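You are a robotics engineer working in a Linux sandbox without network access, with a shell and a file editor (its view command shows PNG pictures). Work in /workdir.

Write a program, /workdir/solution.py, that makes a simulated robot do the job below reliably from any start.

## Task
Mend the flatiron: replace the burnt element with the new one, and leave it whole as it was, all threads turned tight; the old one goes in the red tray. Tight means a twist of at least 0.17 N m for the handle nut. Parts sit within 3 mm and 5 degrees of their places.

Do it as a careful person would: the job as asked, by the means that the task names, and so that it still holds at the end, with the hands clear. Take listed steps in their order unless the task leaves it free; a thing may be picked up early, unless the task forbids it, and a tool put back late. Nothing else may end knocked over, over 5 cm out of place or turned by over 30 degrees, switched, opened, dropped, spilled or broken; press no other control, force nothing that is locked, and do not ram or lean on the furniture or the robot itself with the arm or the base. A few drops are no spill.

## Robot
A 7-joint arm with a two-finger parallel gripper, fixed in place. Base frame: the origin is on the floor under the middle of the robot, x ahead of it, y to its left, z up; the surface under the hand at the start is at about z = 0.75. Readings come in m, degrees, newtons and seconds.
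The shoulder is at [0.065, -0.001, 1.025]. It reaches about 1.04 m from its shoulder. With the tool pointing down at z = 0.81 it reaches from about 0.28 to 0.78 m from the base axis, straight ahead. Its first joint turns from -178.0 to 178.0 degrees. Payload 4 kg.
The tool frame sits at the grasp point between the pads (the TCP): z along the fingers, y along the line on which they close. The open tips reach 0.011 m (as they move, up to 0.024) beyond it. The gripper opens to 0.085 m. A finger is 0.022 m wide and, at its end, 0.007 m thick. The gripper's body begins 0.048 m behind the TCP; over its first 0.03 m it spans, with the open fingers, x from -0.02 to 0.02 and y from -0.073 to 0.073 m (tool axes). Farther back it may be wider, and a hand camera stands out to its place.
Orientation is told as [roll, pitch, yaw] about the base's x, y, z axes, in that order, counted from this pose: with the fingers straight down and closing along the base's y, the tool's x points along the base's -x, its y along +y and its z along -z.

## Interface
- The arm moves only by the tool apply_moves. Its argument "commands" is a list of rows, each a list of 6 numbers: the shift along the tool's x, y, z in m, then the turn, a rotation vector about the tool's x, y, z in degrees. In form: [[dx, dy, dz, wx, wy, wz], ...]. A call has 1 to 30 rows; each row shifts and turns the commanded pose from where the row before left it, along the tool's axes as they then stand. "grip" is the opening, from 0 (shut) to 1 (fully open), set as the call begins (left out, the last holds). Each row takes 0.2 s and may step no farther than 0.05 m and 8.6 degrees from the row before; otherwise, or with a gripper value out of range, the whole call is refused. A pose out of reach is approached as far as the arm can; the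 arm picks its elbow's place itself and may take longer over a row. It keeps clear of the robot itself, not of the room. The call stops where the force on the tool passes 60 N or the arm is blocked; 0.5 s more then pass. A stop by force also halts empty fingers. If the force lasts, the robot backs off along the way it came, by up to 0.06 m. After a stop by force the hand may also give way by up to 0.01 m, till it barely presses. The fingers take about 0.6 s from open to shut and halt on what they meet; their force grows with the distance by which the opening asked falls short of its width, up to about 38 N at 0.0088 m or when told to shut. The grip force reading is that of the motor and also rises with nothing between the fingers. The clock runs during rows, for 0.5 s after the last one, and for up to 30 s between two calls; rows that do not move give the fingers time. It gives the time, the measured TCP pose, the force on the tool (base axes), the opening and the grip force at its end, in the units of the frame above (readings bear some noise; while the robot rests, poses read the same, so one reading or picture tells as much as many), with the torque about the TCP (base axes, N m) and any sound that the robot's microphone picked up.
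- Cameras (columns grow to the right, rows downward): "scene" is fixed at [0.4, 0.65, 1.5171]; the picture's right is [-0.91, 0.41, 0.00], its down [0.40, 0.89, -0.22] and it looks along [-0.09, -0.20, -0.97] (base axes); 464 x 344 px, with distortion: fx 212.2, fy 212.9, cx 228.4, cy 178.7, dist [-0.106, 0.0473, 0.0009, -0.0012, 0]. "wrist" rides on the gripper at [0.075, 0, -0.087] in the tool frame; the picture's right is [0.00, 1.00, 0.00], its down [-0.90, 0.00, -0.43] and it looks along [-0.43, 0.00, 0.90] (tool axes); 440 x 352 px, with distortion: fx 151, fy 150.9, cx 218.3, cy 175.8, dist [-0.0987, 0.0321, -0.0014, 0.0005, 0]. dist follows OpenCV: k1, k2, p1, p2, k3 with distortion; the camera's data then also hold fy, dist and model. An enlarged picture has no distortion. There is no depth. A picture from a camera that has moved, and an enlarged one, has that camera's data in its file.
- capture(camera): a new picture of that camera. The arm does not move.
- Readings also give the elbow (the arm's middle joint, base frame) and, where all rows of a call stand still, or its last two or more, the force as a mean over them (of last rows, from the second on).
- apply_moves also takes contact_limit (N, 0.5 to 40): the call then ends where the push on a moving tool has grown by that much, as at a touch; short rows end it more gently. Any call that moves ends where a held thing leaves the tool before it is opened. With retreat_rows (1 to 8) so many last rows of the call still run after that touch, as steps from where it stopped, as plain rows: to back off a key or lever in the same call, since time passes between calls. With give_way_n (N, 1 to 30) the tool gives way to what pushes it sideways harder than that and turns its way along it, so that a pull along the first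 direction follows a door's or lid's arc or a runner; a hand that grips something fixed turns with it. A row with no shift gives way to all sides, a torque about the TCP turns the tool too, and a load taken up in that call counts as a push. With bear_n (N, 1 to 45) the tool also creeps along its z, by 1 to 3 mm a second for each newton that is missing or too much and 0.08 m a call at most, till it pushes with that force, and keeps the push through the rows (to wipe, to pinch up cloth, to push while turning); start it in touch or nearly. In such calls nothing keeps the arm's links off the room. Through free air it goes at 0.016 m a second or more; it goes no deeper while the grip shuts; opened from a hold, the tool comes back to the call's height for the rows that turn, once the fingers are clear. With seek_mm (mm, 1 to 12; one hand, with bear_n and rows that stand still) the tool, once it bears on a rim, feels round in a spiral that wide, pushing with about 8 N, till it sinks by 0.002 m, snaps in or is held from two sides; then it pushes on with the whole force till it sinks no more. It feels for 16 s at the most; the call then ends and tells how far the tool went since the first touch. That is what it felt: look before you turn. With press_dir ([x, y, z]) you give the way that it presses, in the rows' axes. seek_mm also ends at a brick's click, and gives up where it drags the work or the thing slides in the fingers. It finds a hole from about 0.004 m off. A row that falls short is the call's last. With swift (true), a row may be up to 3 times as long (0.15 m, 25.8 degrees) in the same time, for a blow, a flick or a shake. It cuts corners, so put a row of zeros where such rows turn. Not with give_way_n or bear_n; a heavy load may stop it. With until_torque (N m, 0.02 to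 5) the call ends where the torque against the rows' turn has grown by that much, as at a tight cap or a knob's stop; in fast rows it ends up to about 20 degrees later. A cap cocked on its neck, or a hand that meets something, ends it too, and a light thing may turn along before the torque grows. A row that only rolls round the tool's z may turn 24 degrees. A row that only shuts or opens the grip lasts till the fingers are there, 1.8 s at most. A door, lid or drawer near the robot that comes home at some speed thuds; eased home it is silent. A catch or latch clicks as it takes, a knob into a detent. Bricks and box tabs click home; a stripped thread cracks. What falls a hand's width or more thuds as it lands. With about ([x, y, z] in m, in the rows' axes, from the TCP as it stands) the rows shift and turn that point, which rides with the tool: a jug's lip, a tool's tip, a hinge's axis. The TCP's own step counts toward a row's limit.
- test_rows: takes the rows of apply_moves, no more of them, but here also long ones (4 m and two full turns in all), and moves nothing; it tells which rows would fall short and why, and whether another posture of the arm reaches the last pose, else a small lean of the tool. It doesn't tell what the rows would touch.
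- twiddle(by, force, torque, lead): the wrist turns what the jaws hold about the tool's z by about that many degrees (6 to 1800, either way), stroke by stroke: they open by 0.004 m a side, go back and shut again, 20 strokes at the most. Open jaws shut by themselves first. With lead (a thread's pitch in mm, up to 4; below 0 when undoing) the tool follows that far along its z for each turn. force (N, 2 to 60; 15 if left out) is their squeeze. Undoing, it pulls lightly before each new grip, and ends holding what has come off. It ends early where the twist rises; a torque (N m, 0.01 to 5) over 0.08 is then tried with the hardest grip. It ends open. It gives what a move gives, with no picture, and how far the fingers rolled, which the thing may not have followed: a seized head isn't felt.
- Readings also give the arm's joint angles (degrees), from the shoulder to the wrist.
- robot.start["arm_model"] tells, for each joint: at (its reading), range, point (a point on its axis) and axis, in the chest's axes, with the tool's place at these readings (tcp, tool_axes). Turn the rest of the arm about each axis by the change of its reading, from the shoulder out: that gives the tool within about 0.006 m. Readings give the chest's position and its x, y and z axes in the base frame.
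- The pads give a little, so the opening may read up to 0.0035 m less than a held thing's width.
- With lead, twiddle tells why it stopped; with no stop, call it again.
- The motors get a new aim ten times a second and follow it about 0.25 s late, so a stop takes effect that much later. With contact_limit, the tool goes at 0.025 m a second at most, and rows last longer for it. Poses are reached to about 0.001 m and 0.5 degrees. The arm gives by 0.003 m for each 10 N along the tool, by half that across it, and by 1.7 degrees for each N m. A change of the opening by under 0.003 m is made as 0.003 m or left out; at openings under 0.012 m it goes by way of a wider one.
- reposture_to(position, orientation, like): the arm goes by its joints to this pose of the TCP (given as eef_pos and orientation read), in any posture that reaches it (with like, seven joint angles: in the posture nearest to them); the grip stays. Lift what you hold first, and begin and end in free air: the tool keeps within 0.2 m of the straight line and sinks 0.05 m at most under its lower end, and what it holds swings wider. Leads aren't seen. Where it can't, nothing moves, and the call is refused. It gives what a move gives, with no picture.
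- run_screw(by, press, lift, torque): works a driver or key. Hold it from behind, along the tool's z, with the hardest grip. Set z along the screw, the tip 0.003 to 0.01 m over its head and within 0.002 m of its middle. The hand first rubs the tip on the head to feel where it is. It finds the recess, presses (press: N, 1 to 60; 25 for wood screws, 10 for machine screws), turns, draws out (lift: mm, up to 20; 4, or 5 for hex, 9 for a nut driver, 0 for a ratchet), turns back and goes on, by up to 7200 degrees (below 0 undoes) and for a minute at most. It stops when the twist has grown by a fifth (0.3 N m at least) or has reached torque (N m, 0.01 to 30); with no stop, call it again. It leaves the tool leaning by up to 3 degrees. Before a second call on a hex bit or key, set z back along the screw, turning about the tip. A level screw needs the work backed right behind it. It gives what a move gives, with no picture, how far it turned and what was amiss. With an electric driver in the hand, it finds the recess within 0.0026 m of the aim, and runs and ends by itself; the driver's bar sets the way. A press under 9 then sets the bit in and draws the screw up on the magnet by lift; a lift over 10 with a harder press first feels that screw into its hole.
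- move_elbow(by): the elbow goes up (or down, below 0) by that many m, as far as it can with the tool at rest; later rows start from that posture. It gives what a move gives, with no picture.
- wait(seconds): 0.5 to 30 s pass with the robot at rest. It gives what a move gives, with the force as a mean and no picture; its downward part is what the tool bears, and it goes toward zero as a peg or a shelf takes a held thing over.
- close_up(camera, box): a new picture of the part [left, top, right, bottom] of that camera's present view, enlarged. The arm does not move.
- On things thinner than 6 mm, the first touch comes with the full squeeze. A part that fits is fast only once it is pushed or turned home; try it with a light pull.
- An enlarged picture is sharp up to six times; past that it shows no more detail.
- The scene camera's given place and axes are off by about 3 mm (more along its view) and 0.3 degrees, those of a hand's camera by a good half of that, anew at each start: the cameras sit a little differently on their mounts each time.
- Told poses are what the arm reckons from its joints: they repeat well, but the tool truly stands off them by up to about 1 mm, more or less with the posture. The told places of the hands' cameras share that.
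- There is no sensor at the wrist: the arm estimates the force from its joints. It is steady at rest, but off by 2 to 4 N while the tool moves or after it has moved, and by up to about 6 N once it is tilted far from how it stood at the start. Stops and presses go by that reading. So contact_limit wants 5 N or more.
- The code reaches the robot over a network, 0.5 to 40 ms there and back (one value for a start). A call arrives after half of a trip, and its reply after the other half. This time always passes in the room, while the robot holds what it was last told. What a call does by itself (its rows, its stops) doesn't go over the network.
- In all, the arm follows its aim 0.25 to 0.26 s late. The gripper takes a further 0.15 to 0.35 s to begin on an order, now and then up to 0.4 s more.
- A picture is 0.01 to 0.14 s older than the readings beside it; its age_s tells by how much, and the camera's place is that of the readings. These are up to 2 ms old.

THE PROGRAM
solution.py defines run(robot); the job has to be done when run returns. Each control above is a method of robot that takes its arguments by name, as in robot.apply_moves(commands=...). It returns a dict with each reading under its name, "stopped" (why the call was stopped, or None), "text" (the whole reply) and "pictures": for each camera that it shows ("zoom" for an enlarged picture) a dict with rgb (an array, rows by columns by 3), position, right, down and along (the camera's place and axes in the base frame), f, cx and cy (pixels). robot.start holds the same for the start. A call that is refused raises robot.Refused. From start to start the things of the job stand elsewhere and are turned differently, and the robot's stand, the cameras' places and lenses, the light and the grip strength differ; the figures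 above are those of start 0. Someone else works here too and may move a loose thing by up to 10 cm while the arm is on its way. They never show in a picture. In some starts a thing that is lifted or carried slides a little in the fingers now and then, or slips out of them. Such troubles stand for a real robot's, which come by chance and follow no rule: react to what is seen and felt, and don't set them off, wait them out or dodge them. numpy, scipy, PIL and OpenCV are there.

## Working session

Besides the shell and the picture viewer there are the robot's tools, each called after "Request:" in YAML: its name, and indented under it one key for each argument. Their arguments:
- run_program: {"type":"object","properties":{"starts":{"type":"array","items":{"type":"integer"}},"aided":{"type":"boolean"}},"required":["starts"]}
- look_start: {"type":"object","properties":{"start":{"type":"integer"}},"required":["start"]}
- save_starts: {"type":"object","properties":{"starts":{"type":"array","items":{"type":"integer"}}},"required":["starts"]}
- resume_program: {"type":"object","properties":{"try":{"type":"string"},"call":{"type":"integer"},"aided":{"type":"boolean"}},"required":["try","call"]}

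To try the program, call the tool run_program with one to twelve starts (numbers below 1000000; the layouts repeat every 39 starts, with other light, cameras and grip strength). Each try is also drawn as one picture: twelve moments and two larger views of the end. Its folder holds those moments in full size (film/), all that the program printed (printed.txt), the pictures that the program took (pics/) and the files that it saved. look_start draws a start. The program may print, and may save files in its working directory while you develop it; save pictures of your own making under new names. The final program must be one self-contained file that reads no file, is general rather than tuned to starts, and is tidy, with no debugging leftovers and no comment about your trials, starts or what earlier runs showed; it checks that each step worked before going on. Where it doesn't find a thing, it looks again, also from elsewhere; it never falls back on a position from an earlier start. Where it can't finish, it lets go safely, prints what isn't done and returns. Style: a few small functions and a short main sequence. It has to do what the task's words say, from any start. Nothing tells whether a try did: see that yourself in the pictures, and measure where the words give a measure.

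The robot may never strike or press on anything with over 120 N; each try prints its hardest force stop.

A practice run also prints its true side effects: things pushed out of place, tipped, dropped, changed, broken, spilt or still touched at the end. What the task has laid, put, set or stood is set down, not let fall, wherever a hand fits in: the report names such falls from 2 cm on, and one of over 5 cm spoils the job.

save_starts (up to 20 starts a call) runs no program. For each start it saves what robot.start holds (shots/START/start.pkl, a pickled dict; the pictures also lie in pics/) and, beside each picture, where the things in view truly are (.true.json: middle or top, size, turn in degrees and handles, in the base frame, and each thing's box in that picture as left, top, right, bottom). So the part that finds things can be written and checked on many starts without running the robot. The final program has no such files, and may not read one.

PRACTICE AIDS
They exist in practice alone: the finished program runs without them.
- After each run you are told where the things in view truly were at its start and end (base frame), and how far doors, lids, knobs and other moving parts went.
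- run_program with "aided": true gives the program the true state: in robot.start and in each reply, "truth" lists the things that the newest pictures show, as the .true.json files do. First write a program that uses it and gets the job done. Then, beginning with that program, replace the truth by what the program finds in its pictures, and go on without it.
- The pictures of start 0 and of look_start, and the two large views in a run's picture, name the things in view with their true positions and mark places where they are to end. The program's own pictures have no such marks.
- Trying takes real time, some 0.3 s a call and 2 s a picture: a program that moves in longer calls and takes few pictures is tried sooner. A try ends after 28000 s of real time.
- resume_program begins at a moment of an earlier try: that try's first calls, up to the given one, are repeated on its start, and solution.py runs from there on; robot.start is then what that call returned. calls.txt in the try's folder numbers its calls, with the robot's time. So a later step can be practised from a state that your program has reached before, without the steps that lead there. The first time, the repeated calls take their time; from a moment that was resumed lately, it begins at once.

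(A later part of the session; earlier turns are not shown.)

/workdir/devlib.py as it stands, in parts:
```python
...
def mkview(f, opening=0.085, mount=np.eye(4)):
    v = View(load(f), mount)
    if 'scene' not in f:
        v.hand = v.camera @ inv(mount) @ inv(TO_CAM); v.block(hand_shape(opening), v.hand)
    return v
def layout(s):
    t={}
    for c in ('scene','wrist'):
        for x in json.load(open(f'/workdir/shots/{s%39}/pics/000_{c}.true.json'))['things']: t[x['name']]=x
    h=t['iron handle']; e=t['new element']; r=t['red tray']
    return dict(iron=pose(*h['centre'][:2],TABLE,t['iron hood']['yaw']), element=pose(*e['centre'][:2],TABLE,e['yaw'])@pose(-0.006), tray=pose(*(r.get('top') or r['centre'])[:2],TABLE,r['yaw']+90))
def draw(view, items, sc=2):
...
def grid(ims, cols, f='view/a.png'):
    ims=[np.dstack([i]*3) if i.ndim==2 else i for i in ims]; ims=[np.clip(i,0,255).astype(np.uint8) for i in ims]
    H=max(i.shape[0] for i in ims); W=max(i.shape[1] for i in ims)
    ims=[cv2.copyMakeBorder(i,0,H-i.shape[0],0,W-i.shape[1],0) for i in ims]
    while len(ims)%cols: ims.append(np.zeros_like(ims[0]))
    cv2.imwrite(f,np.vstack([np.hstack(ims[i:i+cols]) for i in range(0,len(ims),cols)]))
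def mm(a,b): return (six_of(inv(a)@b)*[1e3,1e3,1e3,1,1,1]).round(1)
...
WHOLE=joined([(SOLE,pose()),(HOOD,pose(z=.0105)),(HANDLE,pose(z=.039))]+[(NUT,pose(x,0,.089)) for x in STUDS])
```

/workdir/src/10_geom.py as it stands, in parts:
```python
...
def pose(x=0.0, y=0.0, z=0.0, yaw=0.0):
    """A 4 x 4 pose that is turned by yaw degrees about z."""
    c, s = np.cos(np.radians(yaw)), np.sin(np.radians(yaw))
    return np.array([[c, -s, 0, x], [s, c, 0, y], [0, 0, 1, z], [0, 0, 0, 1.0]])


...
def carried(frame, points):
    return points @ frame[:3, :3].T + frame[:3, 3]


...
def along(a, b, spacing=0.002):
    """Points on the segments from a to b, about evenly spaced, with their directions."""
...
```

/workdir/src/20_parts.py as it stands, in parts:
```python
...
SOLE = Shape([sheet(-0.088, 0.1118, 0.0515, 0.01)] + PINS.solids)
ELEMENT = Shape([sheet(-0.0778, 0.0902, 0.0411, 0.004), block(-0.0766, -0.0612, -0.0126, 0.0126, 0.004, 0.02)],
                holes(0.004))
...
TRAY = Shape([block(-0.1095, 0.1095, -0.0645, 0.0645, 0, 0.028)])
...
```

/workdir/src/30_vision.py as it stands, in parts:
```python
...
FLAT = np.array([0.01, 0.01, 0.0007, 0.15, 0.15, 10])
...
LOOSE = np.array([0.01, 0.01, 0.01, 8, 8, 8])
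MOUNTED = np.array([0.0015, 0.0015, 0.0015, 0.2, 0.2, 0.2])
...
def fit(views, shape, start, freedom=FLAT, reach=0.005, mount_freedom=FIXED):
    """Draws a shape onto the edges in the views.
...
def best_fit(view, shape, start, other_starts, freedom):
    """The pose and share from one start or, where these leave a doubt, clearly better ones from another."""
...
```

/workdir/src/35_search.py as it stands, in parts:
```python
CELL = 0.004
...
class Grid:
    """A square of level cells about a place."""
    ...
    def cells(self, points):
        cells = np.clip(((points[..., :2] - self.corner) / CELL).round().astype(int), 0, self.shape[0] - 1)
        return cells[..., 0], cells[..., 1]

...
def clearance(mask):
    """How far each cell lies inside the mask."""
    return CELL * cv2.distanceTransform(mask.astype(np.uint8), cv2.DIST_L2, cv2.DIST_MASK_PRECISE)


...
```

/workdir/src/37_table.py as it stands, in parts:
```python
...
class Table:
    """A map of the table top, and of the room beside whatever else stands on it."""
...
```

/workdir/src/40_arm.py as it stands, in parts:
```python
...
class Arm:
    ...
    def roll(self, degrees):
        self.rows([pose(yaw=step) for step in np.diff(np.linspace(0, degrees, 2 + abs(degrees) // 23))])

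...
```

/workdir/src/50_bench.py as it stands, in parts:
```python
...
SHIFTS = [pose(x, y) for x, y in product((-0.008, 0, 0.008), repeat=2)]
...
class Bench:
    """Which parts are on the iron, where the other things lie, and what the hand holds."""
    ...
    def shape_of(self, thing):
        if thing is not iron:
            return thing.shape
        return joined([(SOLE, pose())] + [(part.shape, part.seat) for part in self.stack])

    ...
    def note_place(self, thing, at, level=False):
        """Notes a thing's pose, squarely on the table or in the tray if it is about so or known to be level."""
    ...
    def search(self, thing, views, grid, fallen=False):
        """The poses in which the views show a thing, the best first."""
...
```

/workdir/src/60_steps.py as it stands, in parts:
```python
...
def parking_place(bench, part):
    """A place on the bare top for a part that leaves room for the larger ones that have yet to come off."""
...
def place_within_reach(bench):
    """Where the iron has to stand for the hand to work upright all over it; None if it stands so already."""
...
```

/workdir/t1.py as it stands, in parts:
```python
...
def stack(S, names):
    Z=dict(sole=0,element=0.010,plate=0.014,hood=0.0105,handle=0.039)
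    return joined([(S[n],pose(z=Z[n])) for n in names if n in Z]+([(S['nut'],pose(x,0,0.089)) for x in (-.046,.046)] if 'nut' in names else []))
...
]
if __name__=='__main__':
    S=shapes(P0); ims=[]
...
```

Request:
resume_program:
  try: "044_start50715"
  call: 205

```text
start 50715: the program ran to its end; ended at 401 s after 2 calls; force stops 0; side effects: ir hood is still touched; picture: runs/049_start50715/film.png
truly, at the start (base frame, m): iron soleplate middle [0.594, 0.375, 0.799], turned -154.0 degrees; iron hood middle [0.594, 0.375, 0.782], turned -154.0 degrees; iron handle middle [0.603, 0.38, 0.814], turned -154.0 degrees; new element middle [0.404, 0.456, 0.76], turned -6.0 degrees; red tray top [0.719, 0.244, 0.754], turned 126.0 degrees
truly, at the end (base frame, m): iron soleplate middle [0.554, 0.337, 0.799], turned -154.0 degrees; pressure plate middle [0.553, 0.336, 0.775], turned -154.0 degrees; iron hood middle [0.558, 0.191, 0.798], turned 130.0 degrees; iron handle middle [0.389, 0.358, 0.775], turned -40.0 degrees; new element middle [0.404, 0.456, 0.76], turned -6.0 degrees; handle nut middle [0.516, 0.485, 0.757], turned -173.0 degrees; burnt element middle [0.558, 0.339, 0.77], turned -154.0 degrees; red tray top [0.719, 0.244, 0.754], turned 126.0 degrees; red tray middle [0.719, 0.244, 0.764], turned -54.0 degrees
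start {'clock': 400.3, 'eef_pos': [0.565, 0.1824, 0.8311], 'orientation': [-0.6, -0.1, 130.2], 'force': [0.0, -0.4, 0.7], 'wrist_torque': [-0.07, -0.05, 0.07], 'opening': 0.0399, 'stopped': "stopped in row 4: the force on the tool changed by as much as was asked; the commanded pose now lies on the row's line, as far along as the tool got"}
wait {'clock': 401.3, 'eef_pos': [0.5649, 0.1824, 0.8311], 'orientation': [-0.7, 0.0, 130.2], 'force': [0.1, -0.3, -0.1], 'wrist_torque': [-0.08, 0.03, 0.12], 'opening': 0.0399, 'stopped': None}
```

```bash
cd /workdir; cat t30.py; cat devlib.py; cat src/30_vision.py src/35_search.py; sed -n 120,200p exp/debug.py
```

```text
from fitsview import *
import re
ims=[]
for run in sys.argv[1:]:
    S=pickle.load(open(run+'/state.pkl','rb'))
    if not S['table']: continue
    tb=Table.__new__(Table); vars(tb).update(S['table']); g=Grid.__new__(Grid); vars(g).update(tb.grid); tb.grid=g
    im=np.zeros((*g.shape,3),np.uint8); im[tb.open]=60; im[tb.top]=140
    im=cv2.resize(im,None,fx=2,fy=2,interpolation=cv2.INTER_NEAREST)
    def px(p): return tuple(int(2*c) for c in g.cells(np.array(p))[::-1])
    L=layout(int(run.split('start')[1]))
    for k,sh in (('iron',SOLE),('element',ELEMENT),('tray',TRAY)):
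        cv2.polylines(im,[np.int32([px(p) for p in carried(L[k],sh.outline)])],True,(255,255,255),1)
    last=None; held=False
    for l in open(run+'/moves.txt'):
        m=re.search(r' p\[(.*?)\].* w([\d.]+)',l)
        if not m: continue
        p=[float(x) for x in m[1].split(',')]
        if "'grip'" in l: held="'grip': 0.0}" in l and float(m[2])>0.005
        if held and last: cv2.line(im,px(last),px(p),(0,0,255),1); cv2.circle(im,px(p),2,(0,255,255),-1)
        last=p
    cv2.circle(im,px([0.06,0,0]),6,(0,255,0),-1)
    im=np.ascontiguousarray(im[100:540,80:560]); cv2.putText(im,run[5:],(5,15),0,.5,(255,255,255)); ims.append(im)
grid(ims,4)
import json, glob, pickle, time, sys, os
for f in sorted(glob.glob('/workdir/src/[0-8]*.py')): exec(compile(open(f).read(), f, 'exec'))
from dev import load
TO_CAM = np.eye(4); TO_CAM[:3,:3]=np.array([[0,1,0],[0.9028,0,0.43],[0.43,0,-0.9028]]).T; TO_CAM[:3,3]=[-0.075,0,0.0867]
def mkview(f, opening=0.085, mount=np.eye(4)):
    v = View(load(f), mount)
    if 'scene' not in f:
        v.hand = v.camera @ inv(mount) @ inv(TO_CAM); v.block(hand_shape(opening), v.hand)
    return v
def layout(s):
    t={}
    for c in ('scene','wrist'):
        for x in json.load(open(f'/workdir/shots/{s%39}/pics/000_{c}.true.json'))['things']: t[x['name']]=x
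    h=t['iron handle']; e=t['new element']; r=t['red tray']
    return dict(iron=pose(*h['centre'][:2],TABLE,t['iron hood']['yaw']), element=pose(*e['centre'][:2],TABLE,e['yaw'])@pose(-0.006), tray=pose(*(r.get('top') or r['centre'])[:2],TABLE,r['yaw']+90))
def draw(view, items, sc=2):
    im = cv2.resize(view.rgb[...,::-1].astype(np.uint8), None, fx=sc, fy=sc, interpolation=cv2.INTER_CUBIC)
    for shape, at in items:
        e = view.edges_of(shape, at)
        if not len(e): continue
        n, off, w = view.match(e, at, view.camera, 1.5)
        for (u,v),o,ww in zip(view.project(carried(at,e[:,:3])),off,w):
            cv2.circle(im,(int((u+.5)*sc*16-8),int((v+.5)*sc*16-8)),14,(0,255,0) if ww>0 and abs(o)<1.2 else (0,0,255),-1,cv2.LINE_AA,4)
    return im
def grid(ims, cols, f='view/a.png'):
    ims=[np.dstack([i]*3) if i.ndim==2 else i for i in ims]; ims=[np.clip(i,0,255).astype(np.uint8) for i in ims]
    H=max(i.shape[0] for i in ims); W=max(i.shape[1] for i in ims)
    ims=[cv2.copyMakeBorder(i,0,H-i.shape[0],0,W-i.shape[1],0) for i in ims]
    while len(ims)%cols: ims.append(np.zeros_like(ims[0]))
    cv2.imwrite(f,np.vstack([np.hstack(ims[i:i+cols]) for i in range(0,len(ims),cols)]))
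def mm(a,b): return (six_of(inv(a)@b)*[1e3,1e3,1e3,1,1,1]).round(1)
np.set_printoptions(suppress=True, linewidth=170)

WHOLE=joined([(SOLE,pose()),(HOOD,pose(z=.0105)),(HANDLE,pose(z=.039))]+[(NUT,pose(x,0,.089)) for x in STUDS])
# ---------------------------------------------------------------- seeing

def sample(image, uv):
    uv = np.clip(uv, -9, 9999).astype(np.float32)
    return cv2.remap(image, uv[..., 0], uv[..., 1], cv2.INTER_LINEAR, borderMode=cv2.BORDER_REPLICATE)


def slopes(image):
    return [cv2.Scharr(image, cv2.CV_32F, dx, 1 - dx, scale=1 / 32) for dx in (1, 0)]


class View:
    """A picture with its camera."""

    def __init__(self, picture, mount=np.eye(4)):
        told = np.eye(4)
        told[:3] = np.column_stack([picture[key] for key in ("right", "down", "along", "position")])
        self.camera = told @ mount
        self.focal = np.array([picture["f"], picture.get("fy", picture["f"])])
        self.centre = np.array([picture["cx"], picture["cy"]])
        self.dist = picture.get("dist", np.zeros(5))
        self.rgb = picture["rgb"].astype(np.float32)
        self.tone = cv2.GaussianBlur(16 * np.sqrt(self.rgb + 6), (0, 0), 0.7)
        self.slopes = slopes(self.tone)
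        self.grain = max(0.5, float(np.median(norm(self.slopes[0], axis=2))))
        self.open, self.blockers = np.pad(np.ones(np.subtract(self.rgb.shape[:2], 4), np.float32), 2), []

    def block(self, shape, at):
        """Notes something that stands in the way."""
        self.blockers.append((shape, at))
        for solid in shape.solids:
            corners = self.project(carried(at, np.vstack(solid.rims))).clip(-4000, 4000)
            cv2.fillConvexPoly(self.open, cv2.convexHull(np.int32(corners)), 0)

    def discounting(self, placed):
        """A copy in which known things hide what lies behind them, and their edges are no sign of another."""
        view = copy(self)
        view.open, view.blockers = self.open.copy(), self.blockers + [item for item in placed if item[0] is not TRAY]
        for shape, at in placed:
            width = int(0.006 * self.focal[0] / norm(self.camera[:3, 3] - at[:3, 3]))
            for centre in self.project(carried(at, self.edges_of(shape, at)[:, :3])):
                cv2.circle(view.open, np.int32(centre.round()).tolist(), width, 0, -1)
        return view

    def project(self, points, camera=None):
        local = carried(inv(self.camera if camera is None else camera), points)
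        depth = np.maximum(local[..., 2], 1e-3)
        x, y = local[..., 0] / depth, local[..., 1] / depth
        k1, k2, p1, p2, k3 = self.dist
        r2 = x * x + y * y
        gain = 1 + r2 * (k1 + r2 * (k2 + r2 * k3))
        bent = [x * gain + 2 * p1 * x * y + p2 * (r2 + 2 * x * x), y * gain + p1 * (r2 + 2 * y * y) + 2 * p2 * x * y]
        return np.stack(bent, -1) * self.focal + self.centre

    def shows(self, points):
        uv = self.project(points)
        clear = np.all((uv > 2) & (uv < np.array(self.rgb.shape[1::-1]) - 3), axis=-1)
        for shape, at in self.blockers:
            back = inv(at)
            clear[clear] = ~shape.hides(carried(back, points[clear]), carried(back, self.camera[:3, 3]))
        return clear

    def edges_of(self, shape, at):
        edges = shape.seen_from(carried(inv(at), self.camera[:3, 3]))
        return edges[self.shows(carried(at, edges[:, :3]))]

    def match(self, edges, at, camera, reach):
        """For each model edge: its normal, how far off a like edge lies in the picture (px), and its weight."""
        uv = self.project(carried(at, edges[:, :3]), camera)
        way = self.project(carried(at, edges[:, :3] + 1e-4 * edges[:, 3:]), camera) - uv
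        normal = way[:, ::-1] * [1, -1] / (norm(way, axis=1, keepdims=True) + 1e-12)
        steps = np.arange(-np.ceil(reach) - 1, np.ceil(reach) + 1.5)
        gx, gy = (sample(g, uv[:, None] + normal[:, None] * steps[:, None]) for g in self.slopes)
        nx, ny = normal.T[:, :, None, None].astype(np.float32)
        across, aside = norm(gx * nx + gy * ny, axis=2), norm(gy * nx - gx * ny, axis=2)
        before, here, after = across[:, :-2], across[:, 1:-1], across[:, 2:]
        peak = (here >= before) & (here > after) & (here > 2.5 * aside[:, 1:-1]) & (here > 2.5 * self.grain)
        offset = steps[1:-1] + 0.5 * (after - before) / np.maximum(2 * here - before - after, 1e-6)
        weight = peak * here / (here + 6 * self.grain)
        best = np.arange(len(uv)), np.argmax(weight * np.exp(-1.5 * (offset / reach) ** 2), axis=1)
        return normal, np.where(peak[best], offset[best], 0), weight[best]


FLAT = np.array([0.01, 0.01, 0.0007, 0.15, 0.15, 10])
SNUG = np.array([0.001, 0.001, 0.0002, 0.01, 0.01, 1])
PINCHED = np.array([0.005, 0.001, 0.005, 1, 0.7, 2])
LOOSE = np.array([0.01, 0.01, 0.01, 8, 8, 8])
MOUNTED = np.array([0.0015, 0.0015, 0.0015, 0.2, 0.2, 0.2])
FIXED = np.full(6, 1e-7)
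UNITS = np.array([1e-4, 1e-4, 1e-4, 0.05, 0.05, 0.05])
CHANCE = 0.35
SEEN = 0.55
CLEARLY_SEEN = 0.75


def fit(views, shape, start, freedom=FLAT, reach=0.005, mount_freedom=FIXED):
    """Draws a shape onto the edges in the views.

    Returns its pose, the share of its edges that the views bear out, and the
    correction of the camera's mount, as far as that is left free.
    """
    state, prior = np.zeros(12), np.r_[freedom, mount_freedom] ** -2.0
    steps = np.diag(np.r_[UNITS, UNITS])[:12 if mount_freedom is not FIXED else 6]
    for turn, shrink in enumerate((1, 1, 0.7, 0.5, 0.35, 0.25, 0.15, 0, 0)):
        at, mount = start @ nudge(state[:6]), nudge(state[6:])
        if turn in (0, 5):
            shown = [(view, view.edges_of(shape, at)) for view in views]
            shown = [(view, edges) for view, edges in shown if len(edges) > 8]
            if not shown:
                return start, 0.0, np.eye(4)
        trials = [(start @ nudge(s[:6]), nudge(s[6:])) for s in state + steps]
        normal_matrix, pull, agree = np.diag(prior), -prior * state, []
        for view, edges in shown:
            pixels = max(1.5, shrink * reach * view.focal[0] / norm(view.camera[:3, 3] - at[:3, 3]))
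            normal, offset, weight = view.match(edges, at, view.camera @ mount, pixels)
            uv = view.project(carried(at, edges[:, :3]), view.camera @ mount)
            moved = np.array([view.project(carried(a, edges[:, :3]), view.camera @ m) - uv for a, m in trials])
            rates = np.zeros((12, len(edges)))
            rates[:len(steps)] = (moved * normal).sum(2) / steps.sum(1)[:, None]
            agree.append((weight > 0) & (abs(offset) < 1.2))
            weight = weight / (1 + (2 * offset / pixels) ** 2) / 4
            normal_matrix += (rates * weight) @ rates.T
            pull += (rates * weight) @ offset
        state += np.linalg.solve(normal_matrix, pull)
    return start @ nudge(state[:6]), float(np.concatenate(agree).mean()), nudge(state[6:])


def evidence(views, shape, at):
    """By how many edges the views bear a pose out beyond chance; none if those all run one way."""
    total = np.zeros((2, 2))
    for view in views:
        edges = view.edges_of(shape, at)
        if len(edges):
            _, offset, weight = view.match(edges, at, view.camera, 1.5)
            ways = edges[:, 3:] @ at[:2, :3].T
            total += (ways.T * (((weight > 0) & (abs(offset) < 1.2)) - CHANCE)) @ ways
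    return total.trace() * (np.linalg.eigvalsh(total)[0] > 4)


def best_fit(view, shape, start, other_starts, freedom):
    """The pose and share from one start or, where these leave a doubt, clearly better ones from another."""
    first = fit([view], shape, start, freedom)[:2]
    if first[1] > CLEARLY_SEEN:
        return first
    other = max((fit([view], shape, at, freedom)[:2] for at in other_starts), key=lambda found: found[1])
    return other if other[1] > first[1] + 0.05 else first


CELL = 0.004
LEVEL = 0.0125


class Grid:
    """A square of level cells about a place."""

    def __init__(self, at, span):
        self.span, self.shape = span, (int(2 * span / CELL),) * 2
        self.corner = at[:2, 3] - span

    def points(self, z):
        i, j = np.indices(self.shape)
        return np.dstack([self.corner[0] + i * CELL, self.corner[1] + j * CELL, np.full(self.shape, z)])

    def cells(self, points):
        cells = np.clip(((points[..., :2] - self.corner) / CELL).round().astype(int), 0, self.shape[0] - 1)
        return cells[..., 0], cells[..., 1]

    def cover(self, outlines, margin=0.0):
        """The cells within margin of any of the convex outlines."""
        inside = np.zeros(self.shape, np.uint8)
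        for outline in outlines:
            cv2.fillConvexPoly(inside, cv2.convexHull(np.int32(self.cells(outline)[::-1]).T), 1)
        return clearance(inside == 0) <= margin

    def laid_out(self, view, z):
        """A picture as it falls on the cells at a height, and how much it counts at each."""
        points, eye = self.points(z), view.camera[:3, 3]
        blur = 0.3 * CELL * view.focal[0] / (eye[2] - z)
        uv = view.project(points)
        steep = (eye[2] - z) / norm(points - eye, axis=2)
        return sample(cv2.GaussianBlur(view.tone, (0, 0), blur), uv), steep ** 6 * (sample(view.open, uv) > 0.99)


def clearance(mask):
    """How far each cell lies inside the mask."""
    return CELL * cv2.distanceTransform(mask.astype(np.uint8), cv2.DIST_L2, cv2.DIST_MASK_PRECISE)


def edge_field(views, grid, z):
    """The edges at a height, as complex numbers at twice the angle of their normals."""
    field, count = 0, 1e-6
    for view in views:
        image, weight = grid.laid_out(view, z)
        gy, gx = slopes(image)
        edge = ((gx + 1j * gy) ** 2).sum(2)
        field, count = field + weight * edge / (abs(edge) + 40), count + weight
    return ndimage.gaussian_filter(field / count, 0.7).astype(np.complex64)


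def likely_poses(views, shape, grid, attitudes, lifts):
    """Where the edges in the views look most like the shape, in one of the attitudes, so many steps over the table."""
    field = cache(lambda level: fft.fft2(edge_field(views, grid, TABLE + LEVEL * level)))
    found = []
    for attitude in attitudes:
        attitude = raised(attitude, -shape.lowest(attitude))
        edges = shape.seen_from(9 * attitude[2, :3])
        points, ways = carried(attitude, edges[:, :3]), edges[:, 3:] @ attitude[:2, :3].T
        ways = ways @ [1, 1j] * np.sqrt((ways @ inv(ways.T @ ways) * ways).sum(1) / (ways ** 2 + 1e-9).sum(1))
        levels, layer = np.unique((points[:, 2] / LEVEL).round(), return_inverse=True)
        fields = np.array([[field(level + lift) for level in levels] for lift in lifts])
        best, best_yaw = np.zeros((2, len(lifts), *grid.shape), np.float32)
        for yaw in range(0, 360, 8):
            turn, stamps = np.exp(1j * np.radians(yaw)), np.zeros(fields.shape[1:], np.complex64)
            spots = (turn * (points[:, :2] @ [1, 1j]) / CELL).round()
            np.add.at(stamps, (layer, spots.real.astype(int), spots.imag.astype(int)), -(turn * ways) ** 2)
            likeness = fft.ifft2((fields * fft.fft2(stamps).conj()).sum(1)).real
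            best_yaw[likeness > best], best = yaw, np.maximum(best, likeness)
        best[best < ndimage.maximum_filter(best, (1, 9, 9))] = 0
        peaks = zip(*np.unravel_index(np.argsort(-best, axis=None)[:30], best.shape))
        found += [(best[k, i, j], pose(*grid.corner + CELL * np.array([i, j]), TABLE + LEVEL * lifts[k],
                                       best_yaw[k, i, j]) @ attitude) for k, i, j in peaks]
    return [at for _, at in sorted(found, key=lambda peak: -peak[0])]


    if DROPS == -2:
        parts = [p for p in (fresh, handle, plate) if any(o in p.name for o in ONLY)]
        last = 'take the pressure plate off' if plate in parts else 'take the handle off' if handle in parts else None
        steps = (steps[:[s[0] for s in steps].index(last) + 1] if last else []) + [('flip', _cycle, p) for p in parts * 2]
    return steps
_wrap(G, 'persist', before=lambda *a: D.update(mishaps=0))
class _Cap(BaseException): pass
def _count(b, t):
    D['mishaps'] += 1
    if D['mishaps'] > 6: print('Stopped by the harness on', t.name); raise _Cap
_wrap(G, 'pick_up', before=_count)
def _lost(r, s, *a):
    if "can't find" in a[0]: D['mishaps'] += 4
_wrap(Mishap, '__init__', _lost)
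_run = run
def run(robot):
    import sys, io
    D['log'] = open('moves.txt', 'w'); D['fits'] = []; D['searches'] = []
    out = sys.stdout; sys.stdout = f = open('log.txt', 'w', buffering=1)
    try: _run(_Robot(robot))
    except _Cap: pass
    except Exception: traceback.print_exc(file=f)
    finally:
        sys.stdout = out; f.close()
        b = D.get('bench')
        pickle.dump(dict(fits=D['fits'], searches=D['searches'], table=b and b.table and vars(b.table) | {'grid': vars(b.table.grid)}), open('state.pkl', 'wb'))
        L = open('log.txt').read().splitlines()
        for l in [l for l in L[:-1] if 'MISHAP' in l and 'harness' not in l or 'is tight' in l][:4] + [l for l in L if l.startswith(('Stopped', 'The iron', 'Traceback'))]: print(l[:70])
```

View /workdir/runs/045_start780030/film.png

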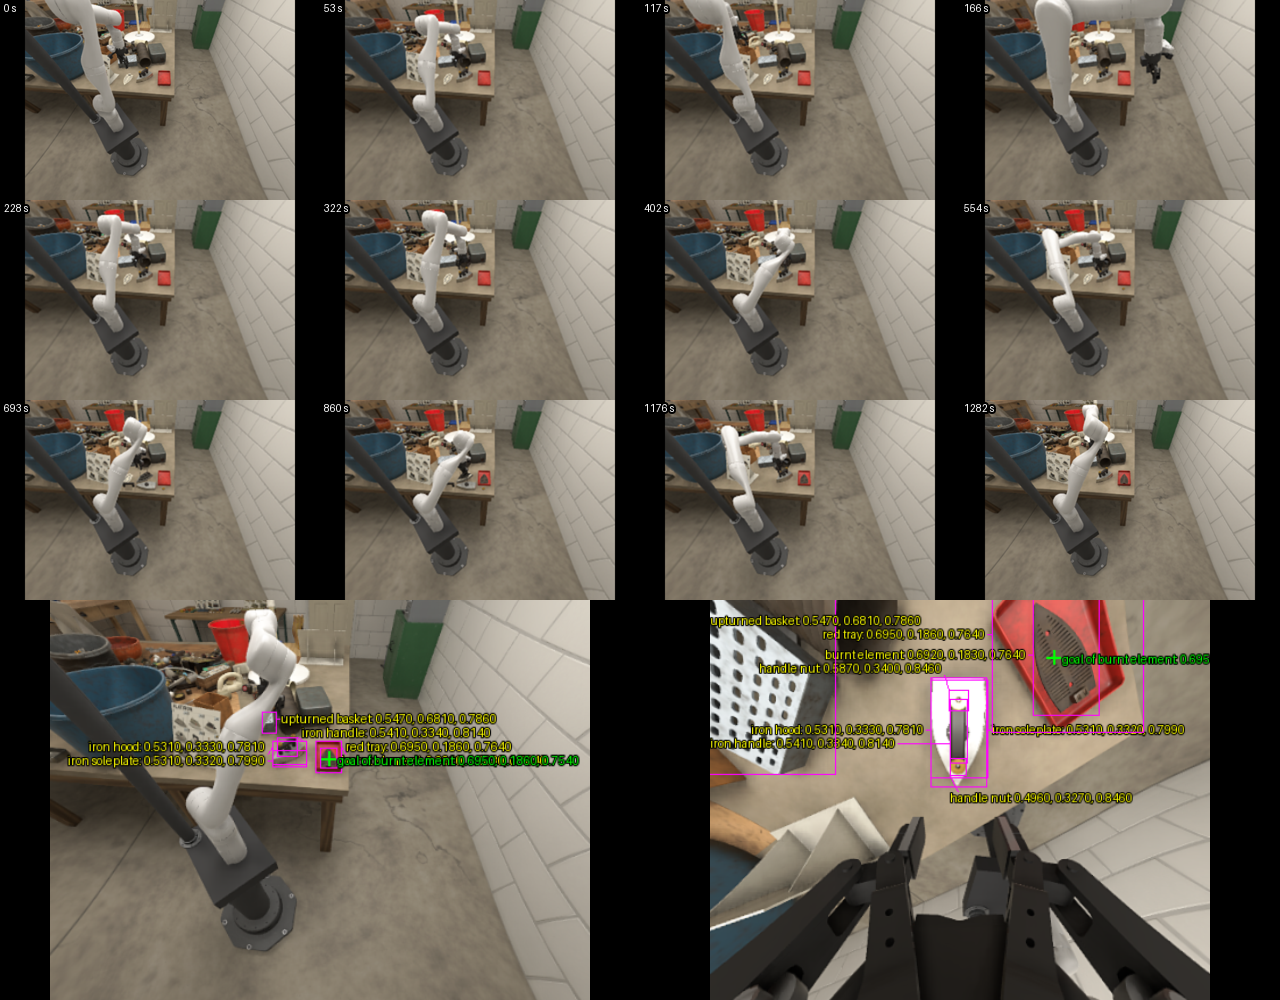

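```bash
cd /workdir; head -70 runs/045_start780030/calls.txt | tr '\n' ';'; cat > t40.py <<'EOF'
from devlib import *
run=sys.argv[1]; a,b=int(sys.argv[2]),int(sys.argv[3])
fs=sorted(glob.glob(f'runs/{run}/pics/*_zoom.png'))[a:b]
ims=[]
for f in fs:
    im=cv2.imread(f); im=cv2.resize(im,(330,264)); cv2.putText(im,os.path.basename(f)[:3],(3,14),0,.5,(0,255,255)); ims.append(im)
grid(ims,4)
EOF
python3 t40.py 045_start780030 0 16
```

```text
1 11.1 s reposture_to;2 11.1 s close_up;3 13.2 s reposture_to;4 13.2 s close_up;5 15.6 s reposture_to;6 15.6 s close_up;7 31.5 s apply_moves;8 31.6 s close_up;9 34.3 s apply_moves;10 40.0 s reposture_to;11 40.1 s close_up;12 42.1 s reposture_to;13 42.1 s close_up;14 44.2 s reposture_to;15 44.2 s close_up;16 53.3 s apply_moves;17 53.3 s close_up;18 55.9 s apply_moves;19 61.5 s reposture_to;20 61.6 s close_up;21 63.7 s reposture_to;22 63.7 s close_up;23 76.3 s apply_moves;24 76.3 s close_up;25 79.0 s apply_moves;26 84.7 s apply_moves;27 84.7 s close_up;28 91.0 s reposture_to;29 91.0 s close_up;30 106.0 s apply_moves;31 106.0 s close_up;32 108.2 s apply_moves;33 108.2 s close_up;34 110.7 s apply_moves;35 116.9 s reposture_to;36 116.9 s close_up;37 118.9 s reposture_to;38 118.9 s close_up;39 121.0 s reposture_to;40 121.0 s close_up;41 130.5 s apply_moves;42 130.5 s close_up;43 133.1 s apply_moves;44 138.8 s reposture_to;45 138.8 s close_up;46 140.9 s reposture_to;47 140.9 s close_up;48 153.7 s apply_moves;49 153.8 s close_up;50 156.0 s apply_moves;51 160.9 s apply_moves;52 160.9 s close_up;53 166.5 s reposture_to;54 166.5 s close_up;55 182.2 s apply_moves;56 182.3 s close_up;57 184.7 s apply_moves;58 184.8 s close_up;59 187.5 s apply_moves;60 193.7 s reposture_to;61 193.7 s close_up;62 195.8 s reposture_to;63 195.8 s close_up;64 197.8 s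 reposture_to;65 197.8 s close_up;66 206.2 s apply_moves;67 206.3 s close_up;68 208.9 s apply_moves;69 214.6 s reposture_to;70 214.6 s close_up;
```

View /workdir/view/a.png

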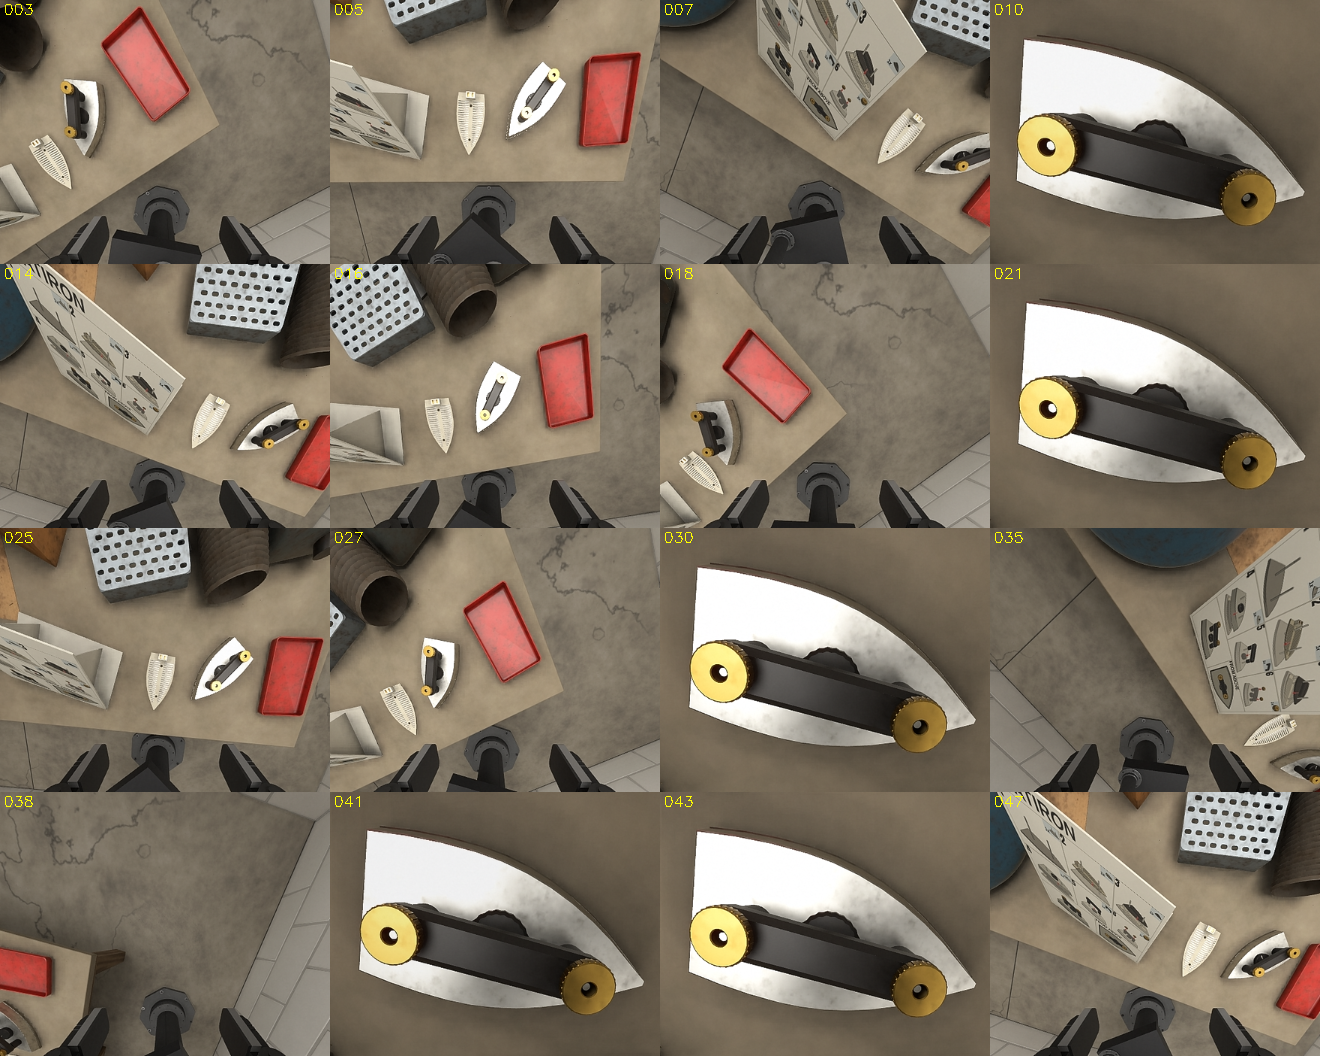

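```bash
cd /workdir; cat > t41.py <<'EOF'
from devlib import *
run='045_start780030'
L=layout(780030)
fs=sorted(glob.glob(f'runs/{run}/pics/*_zoom.png'))
ims=[]
for f in fs[:70]:
    v=mkview(f)
    if v.camera[2,3]>1.05: continue
    at=L['iron']
    a,s=best_fit(v,WHOLE,at,[at@sh for sh in SHIFTS],FLAT)
    b,s2=best_fit(v,WHOLE,at,[at@sh for sh in SHIFTS],LOOSE)
    c,s3,m=fit([v],WHOLE,a,FLAT,mount_freedom=MOUNTED)
    print(f[-12:], 'flat %.2f'%s, mm(at,a), 'loose %.2f'%s2, mm(at,b), 'mount %.2f'%s3, mm(np.eye(4),m), 'grain %.2f'%v.grain)
    if len(ims)<1: ims+= [draw(v,[(WHOLE,a)],1),draw(v,[(WHOLE,b)],1)]
grid(ims,2)
EOF
python3 t41.py | head -24
```

```text
010_zoom.png flat 0.88 [-1.3  2.6  3.5 -0.1  0.   0.2] loose 0.88 [-1.3  2.5  4.  -0.3  0.1  0.2] mount 0.88 [-0.  -0.2  0.3  0.1  0.   0. ] grain 0.50
021_zoom.png flat 0.86 [-1.1  2.6  3.5 -0.1  0.   0.2] loose 0.88 [-1.   2.5  4.1 -0.2  0.1  0.2] mount 0.88 [-0.  -0.2  0.4  0.1  0.   0. ] grain 0.50
030_zoom.png flat 0.87 [-0.5  3.2  3.1 -0.  -0.1  0.2] loose 0.89 [-0.4  3.1  3.5 -0.1 -0.1  0.2] mount 0.89 [-0.  -0.1  0.3  0.1 -0.  -0. ] grain 0.50
041_zoom.png flat 0.87 [-0.5  3.2  3.3 -0.  -0.   0.2] loose 0.89 [-0.3  3.2  3.8 -0.1 -0.1  0.2] mount 0.89 [-0.  -0.2  0.4  0.1 -0.  -0. ] grain 0.50
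043_zoom.png flat 0.87 [-0.7  3.   3.3 -0.  -0.   0.2] loose 0.89 [-0.6  2.9  3.7 -0.1 -0.1  0.2] mount 0.88 [-0.  -0.1  0.3  0.1  0.   0. ] grain 0.50
054_zoom.png flat 0.88 [-1.1  3.   3.2 -0.1 -0.   0.2] loose 0.89 [-1.   3.   3.7 -0.2 -0.   0.2] mount 0.89 [-0.  -0.2  0.3  0.   0.   0. ] grain 0.50
063_zoom.png flat 0.86 [-1.3  2.8  4.  -0.1  0.   0.2] loose 0.88 [-1.2  2.8  4.5 -0.2  0.   0.2] mount 0.89 [-0.  -0.2  0.4  0.1  0.   0. ] grain 0.50
073_zoom.png flat 0.86 [-1.1  2.3  4.9 -0.1  0.   0.2] loose 0.89 [-1.   2.2  5.7 -0.2  0.1  0.2] mount 0.89 [-0.  -0.2  0.5  0.1  0.   0. ] grain 0.50
075_zoom.png flat 0.89 [-0.6  2.8  3.2 -0.1 -0.1  0.2] loose 0.89 [-0.4  2.7  3.7 -0.1 -0.1  0.2] mount 0.89 [-0.  -0.2  0.3  0.1 -0.  -0. ] grain 0.50
086_zoom.png flat 0.86 [-1.2  2.6  4.2 -0.1  0.   0.2] loose 0.88 [-1.1  2.5  4.8 -0.2  0.1  0.2] mount 0.88 [-0.  -0.2  0.4  0.1  0.   0. ] grain 0.50
094_zoom.png flat 0.87 [-0.9  2.8  3.4 -0.1 -0.   0.2] loose 0.89 [-0.8  2.7  3.9 -0.2 -0.1  0.2] mount 0.89 [ 0.  -0.2  0.4  0.1  0.   0. ] grain 0.50
104_zoom.png flat 0.87 [-0.9  3.5  3.2 -0.1 -0.   0.2] loose 0.85 [-0.8  3.3  3.6 -0.2 -0.1  0.2] mount 0.90 [-0.  -0.2  0.4  0.1  0.   0. ] grain 0.50
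106_zoom.png flat 0.88 [-0.8  3.1  3.1 -0.1 -0.   0.2] loose 0.90 [-0.7  3.   3.6 -0.1 -0.1  0.2] mount 0.89 [-0.  -0.1  0.3  0.1 -0.  -0. ] grain 0.50
116_zoom.png flat 0.87 [-0.9  2.6  3.4 -0.1 -0.   0.2] loose 0.89 [-0.8  2.5  4.  -0.2  0.   0.2] mount 0.89 [-0.  -0.2  0.4  0.1  0.   0. ] grain 0.50
124_zoom.png flat 0.87 [-1.7  2.3  4.2 -0.1  0.   0.2] loose 0.89 [-1.6  2.2  4.9 -0.2  0.1  0.2] mount 0.89 [-0.  -0.2  0.4  0.1  0.   0. ] grain 0.50
127_zoom.png flat 0.92 [-3.9  0.8  2.9 -0.  -0.   0.2] loose 0.93 [-3.7  0.7  3.6 -0.  -0.1  0.2] mount 0.92 [-0.  -0.2  0.5  0.   0.   0. ] grain 0.50
129_zoom.png flat 0.86 [-2.1 -2.7  3.1 -0.1  0.   0.2] loose 0.86 [-2.1 -2.7  3.6 -0.   0.1  0.2] mount 0.86 [ 0.  -0.2  0.3  0.  -0.  -0. ] grain 0.50
139_zoom.png flat 0.62 [-1.7 -2.3  2.2  0.   0.  -0. ] loose 0.68 [-2.6 -2.8  4.  -0.1  0.6  0.2] mount 0.86 [-0.  -1.   2.1 -0.1 -0.  -0. ] grain 0.50
141_zoom.png flat 0.00 [-0.  0.  0.  0.  0.  0.] loose 0.00 [-0.  0.  0.  0.  0.  0.] mount 0.00 [0. 0. 0. 0. 0. 0.] grain 0.50
143_zoom.png flat 0.89 [-3.8  0.6  3.1 -0.1  0.   0.3] loose 0.91 [-3.7  0.5  3.8 -0.1 -0.   0.3] mount 0.91 [-0.  -0.2  0.5  0.   0.   0. ] grain 0.50
207_zoom.png flat 0.65 [-0.6 -1.6  0.5 -0.  -0.   0.8] loose 0.67 [ 0.8 -3.5  3.4 -0.4 -0.4  0.2] mount 0.65 [-0.  -0.5  1.2 -0.1  0.   0. ] grain 0.58
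210_zoom.png flat 0.00 [-0.  0.  0.  0.  0.  0.] loose 0.00 [-0.  0.  0.  0.  0.  0.] mount 0.00 [0. 0. 0. 0. 0. 0.] grain 0.50
217_zoom.png flat 0.00 [-0.  0.  0.  0.  0.  0.] loose 0.00 [-0.  0.  0.  0.  0.  0.] mount 0.00 [0. 0. 0. 0. 0. 0.] grain 0.50
219_zoom.png flat 0.00 [-0.  0.  0.  0.  0.  0.] loose 0.00 [-0.  0.  0.  0.  0.  0.] mount 0.00 [0. 0. 0. 0. 0. 0.] grain 0.50
```

View /workdir/view/a.png

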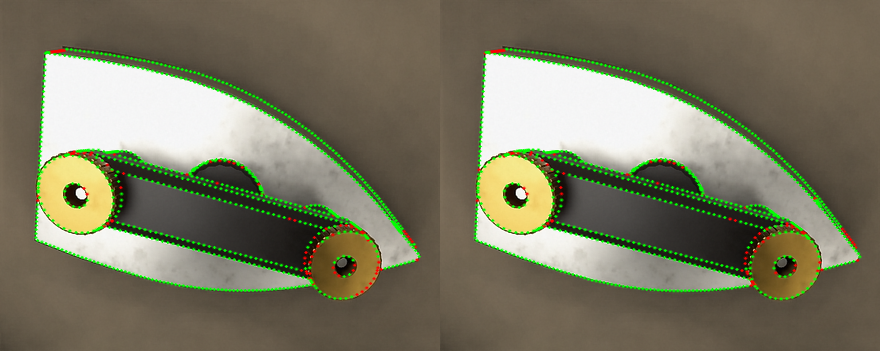

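```bash
cd /workdir; cat > t42.py <<'EOF'
from devlib import *
run='045_start780030'
L=layout(780030)
fs=sorted(glob.glob(f'runs/{run}/pics/*_zoom.png'))
b=Bench.__new__(Bench); b.stack=[burnt, plate, hood, handle] + nuts; b.places={}; b.held=None
views=[mkview(f) for f in fs[:3]]
found={t:b.search(t,views,Grid(L['iron'],0.64)) for t in (iron,fresh,tray)}
for t,p in found.items(): b.note_place(t,p[0],level=True)
for t,k in ((iron,'iron'),(fresh,'element'),(tray,'tray')): print(k, mm(L[k],found[t][0]), mm(L[k],b.places[t]))
at=b.places[iron]; v=mkview(fs[3]); shape=b.shape_of(iron)
for s in [pose()]+SHIFTS:
    a,sc,_=fit([v],shape,at@s,FLAT); a2,sc2,_=fit([v],shape,a,FLAT); a3,sc3,_=fit([v],shape,at@s,FLAT*[1,1,4,1,1,1])
    print('%.2f'%sc, mm(L['iron'],a), '| again %.2f'%sc2, mm(L['iron'],a2), '| freer %.2f'%sc3, mm(L['iron'],a3))
a=fit([v],shape,at,FLAT)[0]
grid([draw(v,[(shape,a)],1)],1)
EOF
python3 t42.py
```

```text
iron [-4.  -1.   2.7 -0.   0.1  0. ] [-4. -1.  0. -0.  0.  0.]
element [-4.8  0.6  1.7 -0.   0.  -0.3] [-4.8  0.6  0.  -0.   0.  -0.3]
tray [ 3.1 -2.3  0.9 -0.   0.  -0.3] [ 3.1 -2.3  0.  -0.   0.  -0.3]
0.36 [-3.   0.8 -0.6 -0.2  0.  -0. ] | again 0.87 [-1.3  2.5  3.5 -0.2  0.   0.2] | freer 0.36 [-3.4  0.5 -1.8 -0.2  0.   0.2]
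0.07 [-11.   -9.4  -0.   -0.    0.    0.6] | again 0.07 [-10.8 -10.2   0.1  -0.    0.    1.6] | freer 0.07 [-11.   -9.4  -0.1  -0.    0.    0.6]
0.19 [-10.2  -0.8  -0.3  -0.   -0.1   0.2] | again 0.17 [-7.5 -0.3 -0.7 -0.1 -0.1 -0.3] | freer 0.18 [-9.6 -1.  -2.6  0.  -0.1 -0.2]
0.28 [-10.5   6.    0.6   0.1  -0.    1.6] | again 0.33 [-9.9  4.8  0.7  0.  -0.   2.3] | freer 0.30 [-11.5   5.9   4.8  -0.   -0.    1.8]
0.13 [-3.  -8.9  0.2 -0.   0.  -1.1] | again 0.12 [-2.9 -9.1  0.4 -0.   0.  -1. ] | freer 0.12 [-2.9 -8.9  0.5 -0.   0.  -1.2]
0.36 [-3.   0.8 -0.6 -0.2  0.  -0. ] | again 0.87 [-1.3  2.5  3.5 -0.2  0.   0.2] | freer 0.36 [-3.4  0.5 -1.8 -0.2  0.   0.2]
0.31 [-3.3  5.3 -0.5 -0.1 -0.  -0.7] | again 0.41 [-2.7  3.7 -0.  -0.2  0.2  0.2] | freer 0.34 [-4.1  5.7 -3.   0.  -0.  -0.2]
0.09 [ 2.4 -8.5 -0.2  0.   0.  -1.3] | again 0.11 [-0.5 -8.6 -0.3 -0.   0.  -2.1] | freer 0.09 [ 2.3 -8.6 -0.7 -0.   0.  -1.2]
0.45 [ 0.8  1.4 -0.4 -0.1  0.   0.8] | again 0.88 [-1.3  2.6  3.5 -0.2  0.1  0.2] | freer 0.41 [ 1.4  1.  -1.7 -0.1  0.   0.9]
0.28 [ 4.5  5.6  0.  -0.  -0.  -0.4] | again 0.28 [ 3.8  4.5  0.6  0.   0.  -0.2] | freer 0.30 [ 4.3  5.5  4.  -0.   0.  -0.1]
```

```bash
cd /workdir; cat > t43.py <<'EOF'
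from devlib import *
class A: pass
def bench_of(run):
    s=int(run.split('start')[1]); L=layout(s)
    cache=f'/workdir/cache/{run}.pkl'
    fs=sorted(glob.glob(f'runs/{run}/pics/*_zoom.png'))
    b=Bench.__new__(Bench); b.stack=[burnt, plate, hood, handle] + nuts; b.places={}; b.held=None
    views=[mkview(f) for f in fs[:3]]
    for t,k in ((iron,'iron'),(fresh,'element'),(tray,'tray')):
        at=L[k]
        for r in (0.008,0.005): at,sc,_=fit(views,b.shape_of(t),at,FLAT,reach=r)
        b.note_place(t,at,level=True)
    placed=[(b.shape_of(t),at) for t,at in b.places.items()]
    b.table=Table(views,b.places[iron],placed)
    return b,L
def play(b):
    n=place_within_reach(b)
    if n is not None: b.places[iron]=n
    for part in (*nuts,handle,hood,plate):
        b.stack.remove(part); b.places[part]=parking_place(b,part)
def gaps(b):
    out={}
    for p in (*nuts,handle,hood,plate):
        a=carried(b.places[p],p.shape.outline)[:,:2]
        a=along(np.c_[a,0*a[:,0]],np.roll(np.c_[a,0*a[:,0]],-1,0),0.001)[:,:2]
        d={}
        for q,at in b.places.items():
            if q is p: continue
            c=carried(at,q.shape.corners)[:,:2]; h=cv2.convexHull(np.float32(c*1000))
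            d[q.name]=min(-cv2.pointPolygonTest(h,(float(x*1000),float(y*1000)),True) for x,y in a)
        d['edge']=1000*clearance(b.table.top)[b.table.grid.cells(a)].min()
        k=min(d,key=d.get); out[p.name]=(k,round(d[k]))
    return out
def picture(b,L,run):
    tb=b.table; g=tb.grid
    im=np.zeros((*g.shape,3),np.uint8); im[tb.open]=60; im[tb.top]=140
    im=cv2.resize(im,None,fx=3,fy=3,interpolation=cv2.INTER_NEAREST)
    def px(p): return np.int32(((np.array(p)[...,:2]-g.corner)/CELL*3+1).round()[...,::-1])
    for t,at in b.places.items(): cv2.polylines(im,[cv2.convexHull(px(carried(at,t.shape.corners)))],True,(0,255,255),1)
    for k,sh in (('iron',SOLE),('element',ELEMENT),('tray',TRAY)): cv2.polylines(im,[cv2.convexHull(px(carried(L[k],sh.corners)))],True,(0,0,255),1)
    cv2.circle(im,px([0.06,0,0]).tolist(),6,(0,255,0),-1)
    im=np.ascontiguousarray(im[180:780,170:810]); cv2.putText(im,run,(5,15),0,.5,(255,255,255)); return im
if __name__=='__main__':
    ims=[]
    for run in sys.argv[1:]:
        b,L=bench_of(run); print(run, 'tray err', mm(L['tray'],b.places[tray])); play(b); print(gaps(b)); ims.append(picture(b,L,run))
    grid(ims,2)
EOF
python3 t43.py 044_start50715 045_start780037
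```

```text
044_start50715 tray err [ 1.9  4.3  0.  -0.  -0.  -0.3]
{'rear nut': ('edge', 32), 'front nut': ('edge', 17), 'handle': ('new element', 23), 'hood': ('red tray', 4), 'pressure plate': ('new element', 20)}
045_start780037 tray err [-1.  -1.4  0.  -0.  -0.   0.1]
{'rear nut': ('front nut', 24), 'front nut': ('rear nut', 24), 'handle': ('new element', 9), 'hood': ('red tray', 0), 'pressure plate': ('edge', 17)}
```

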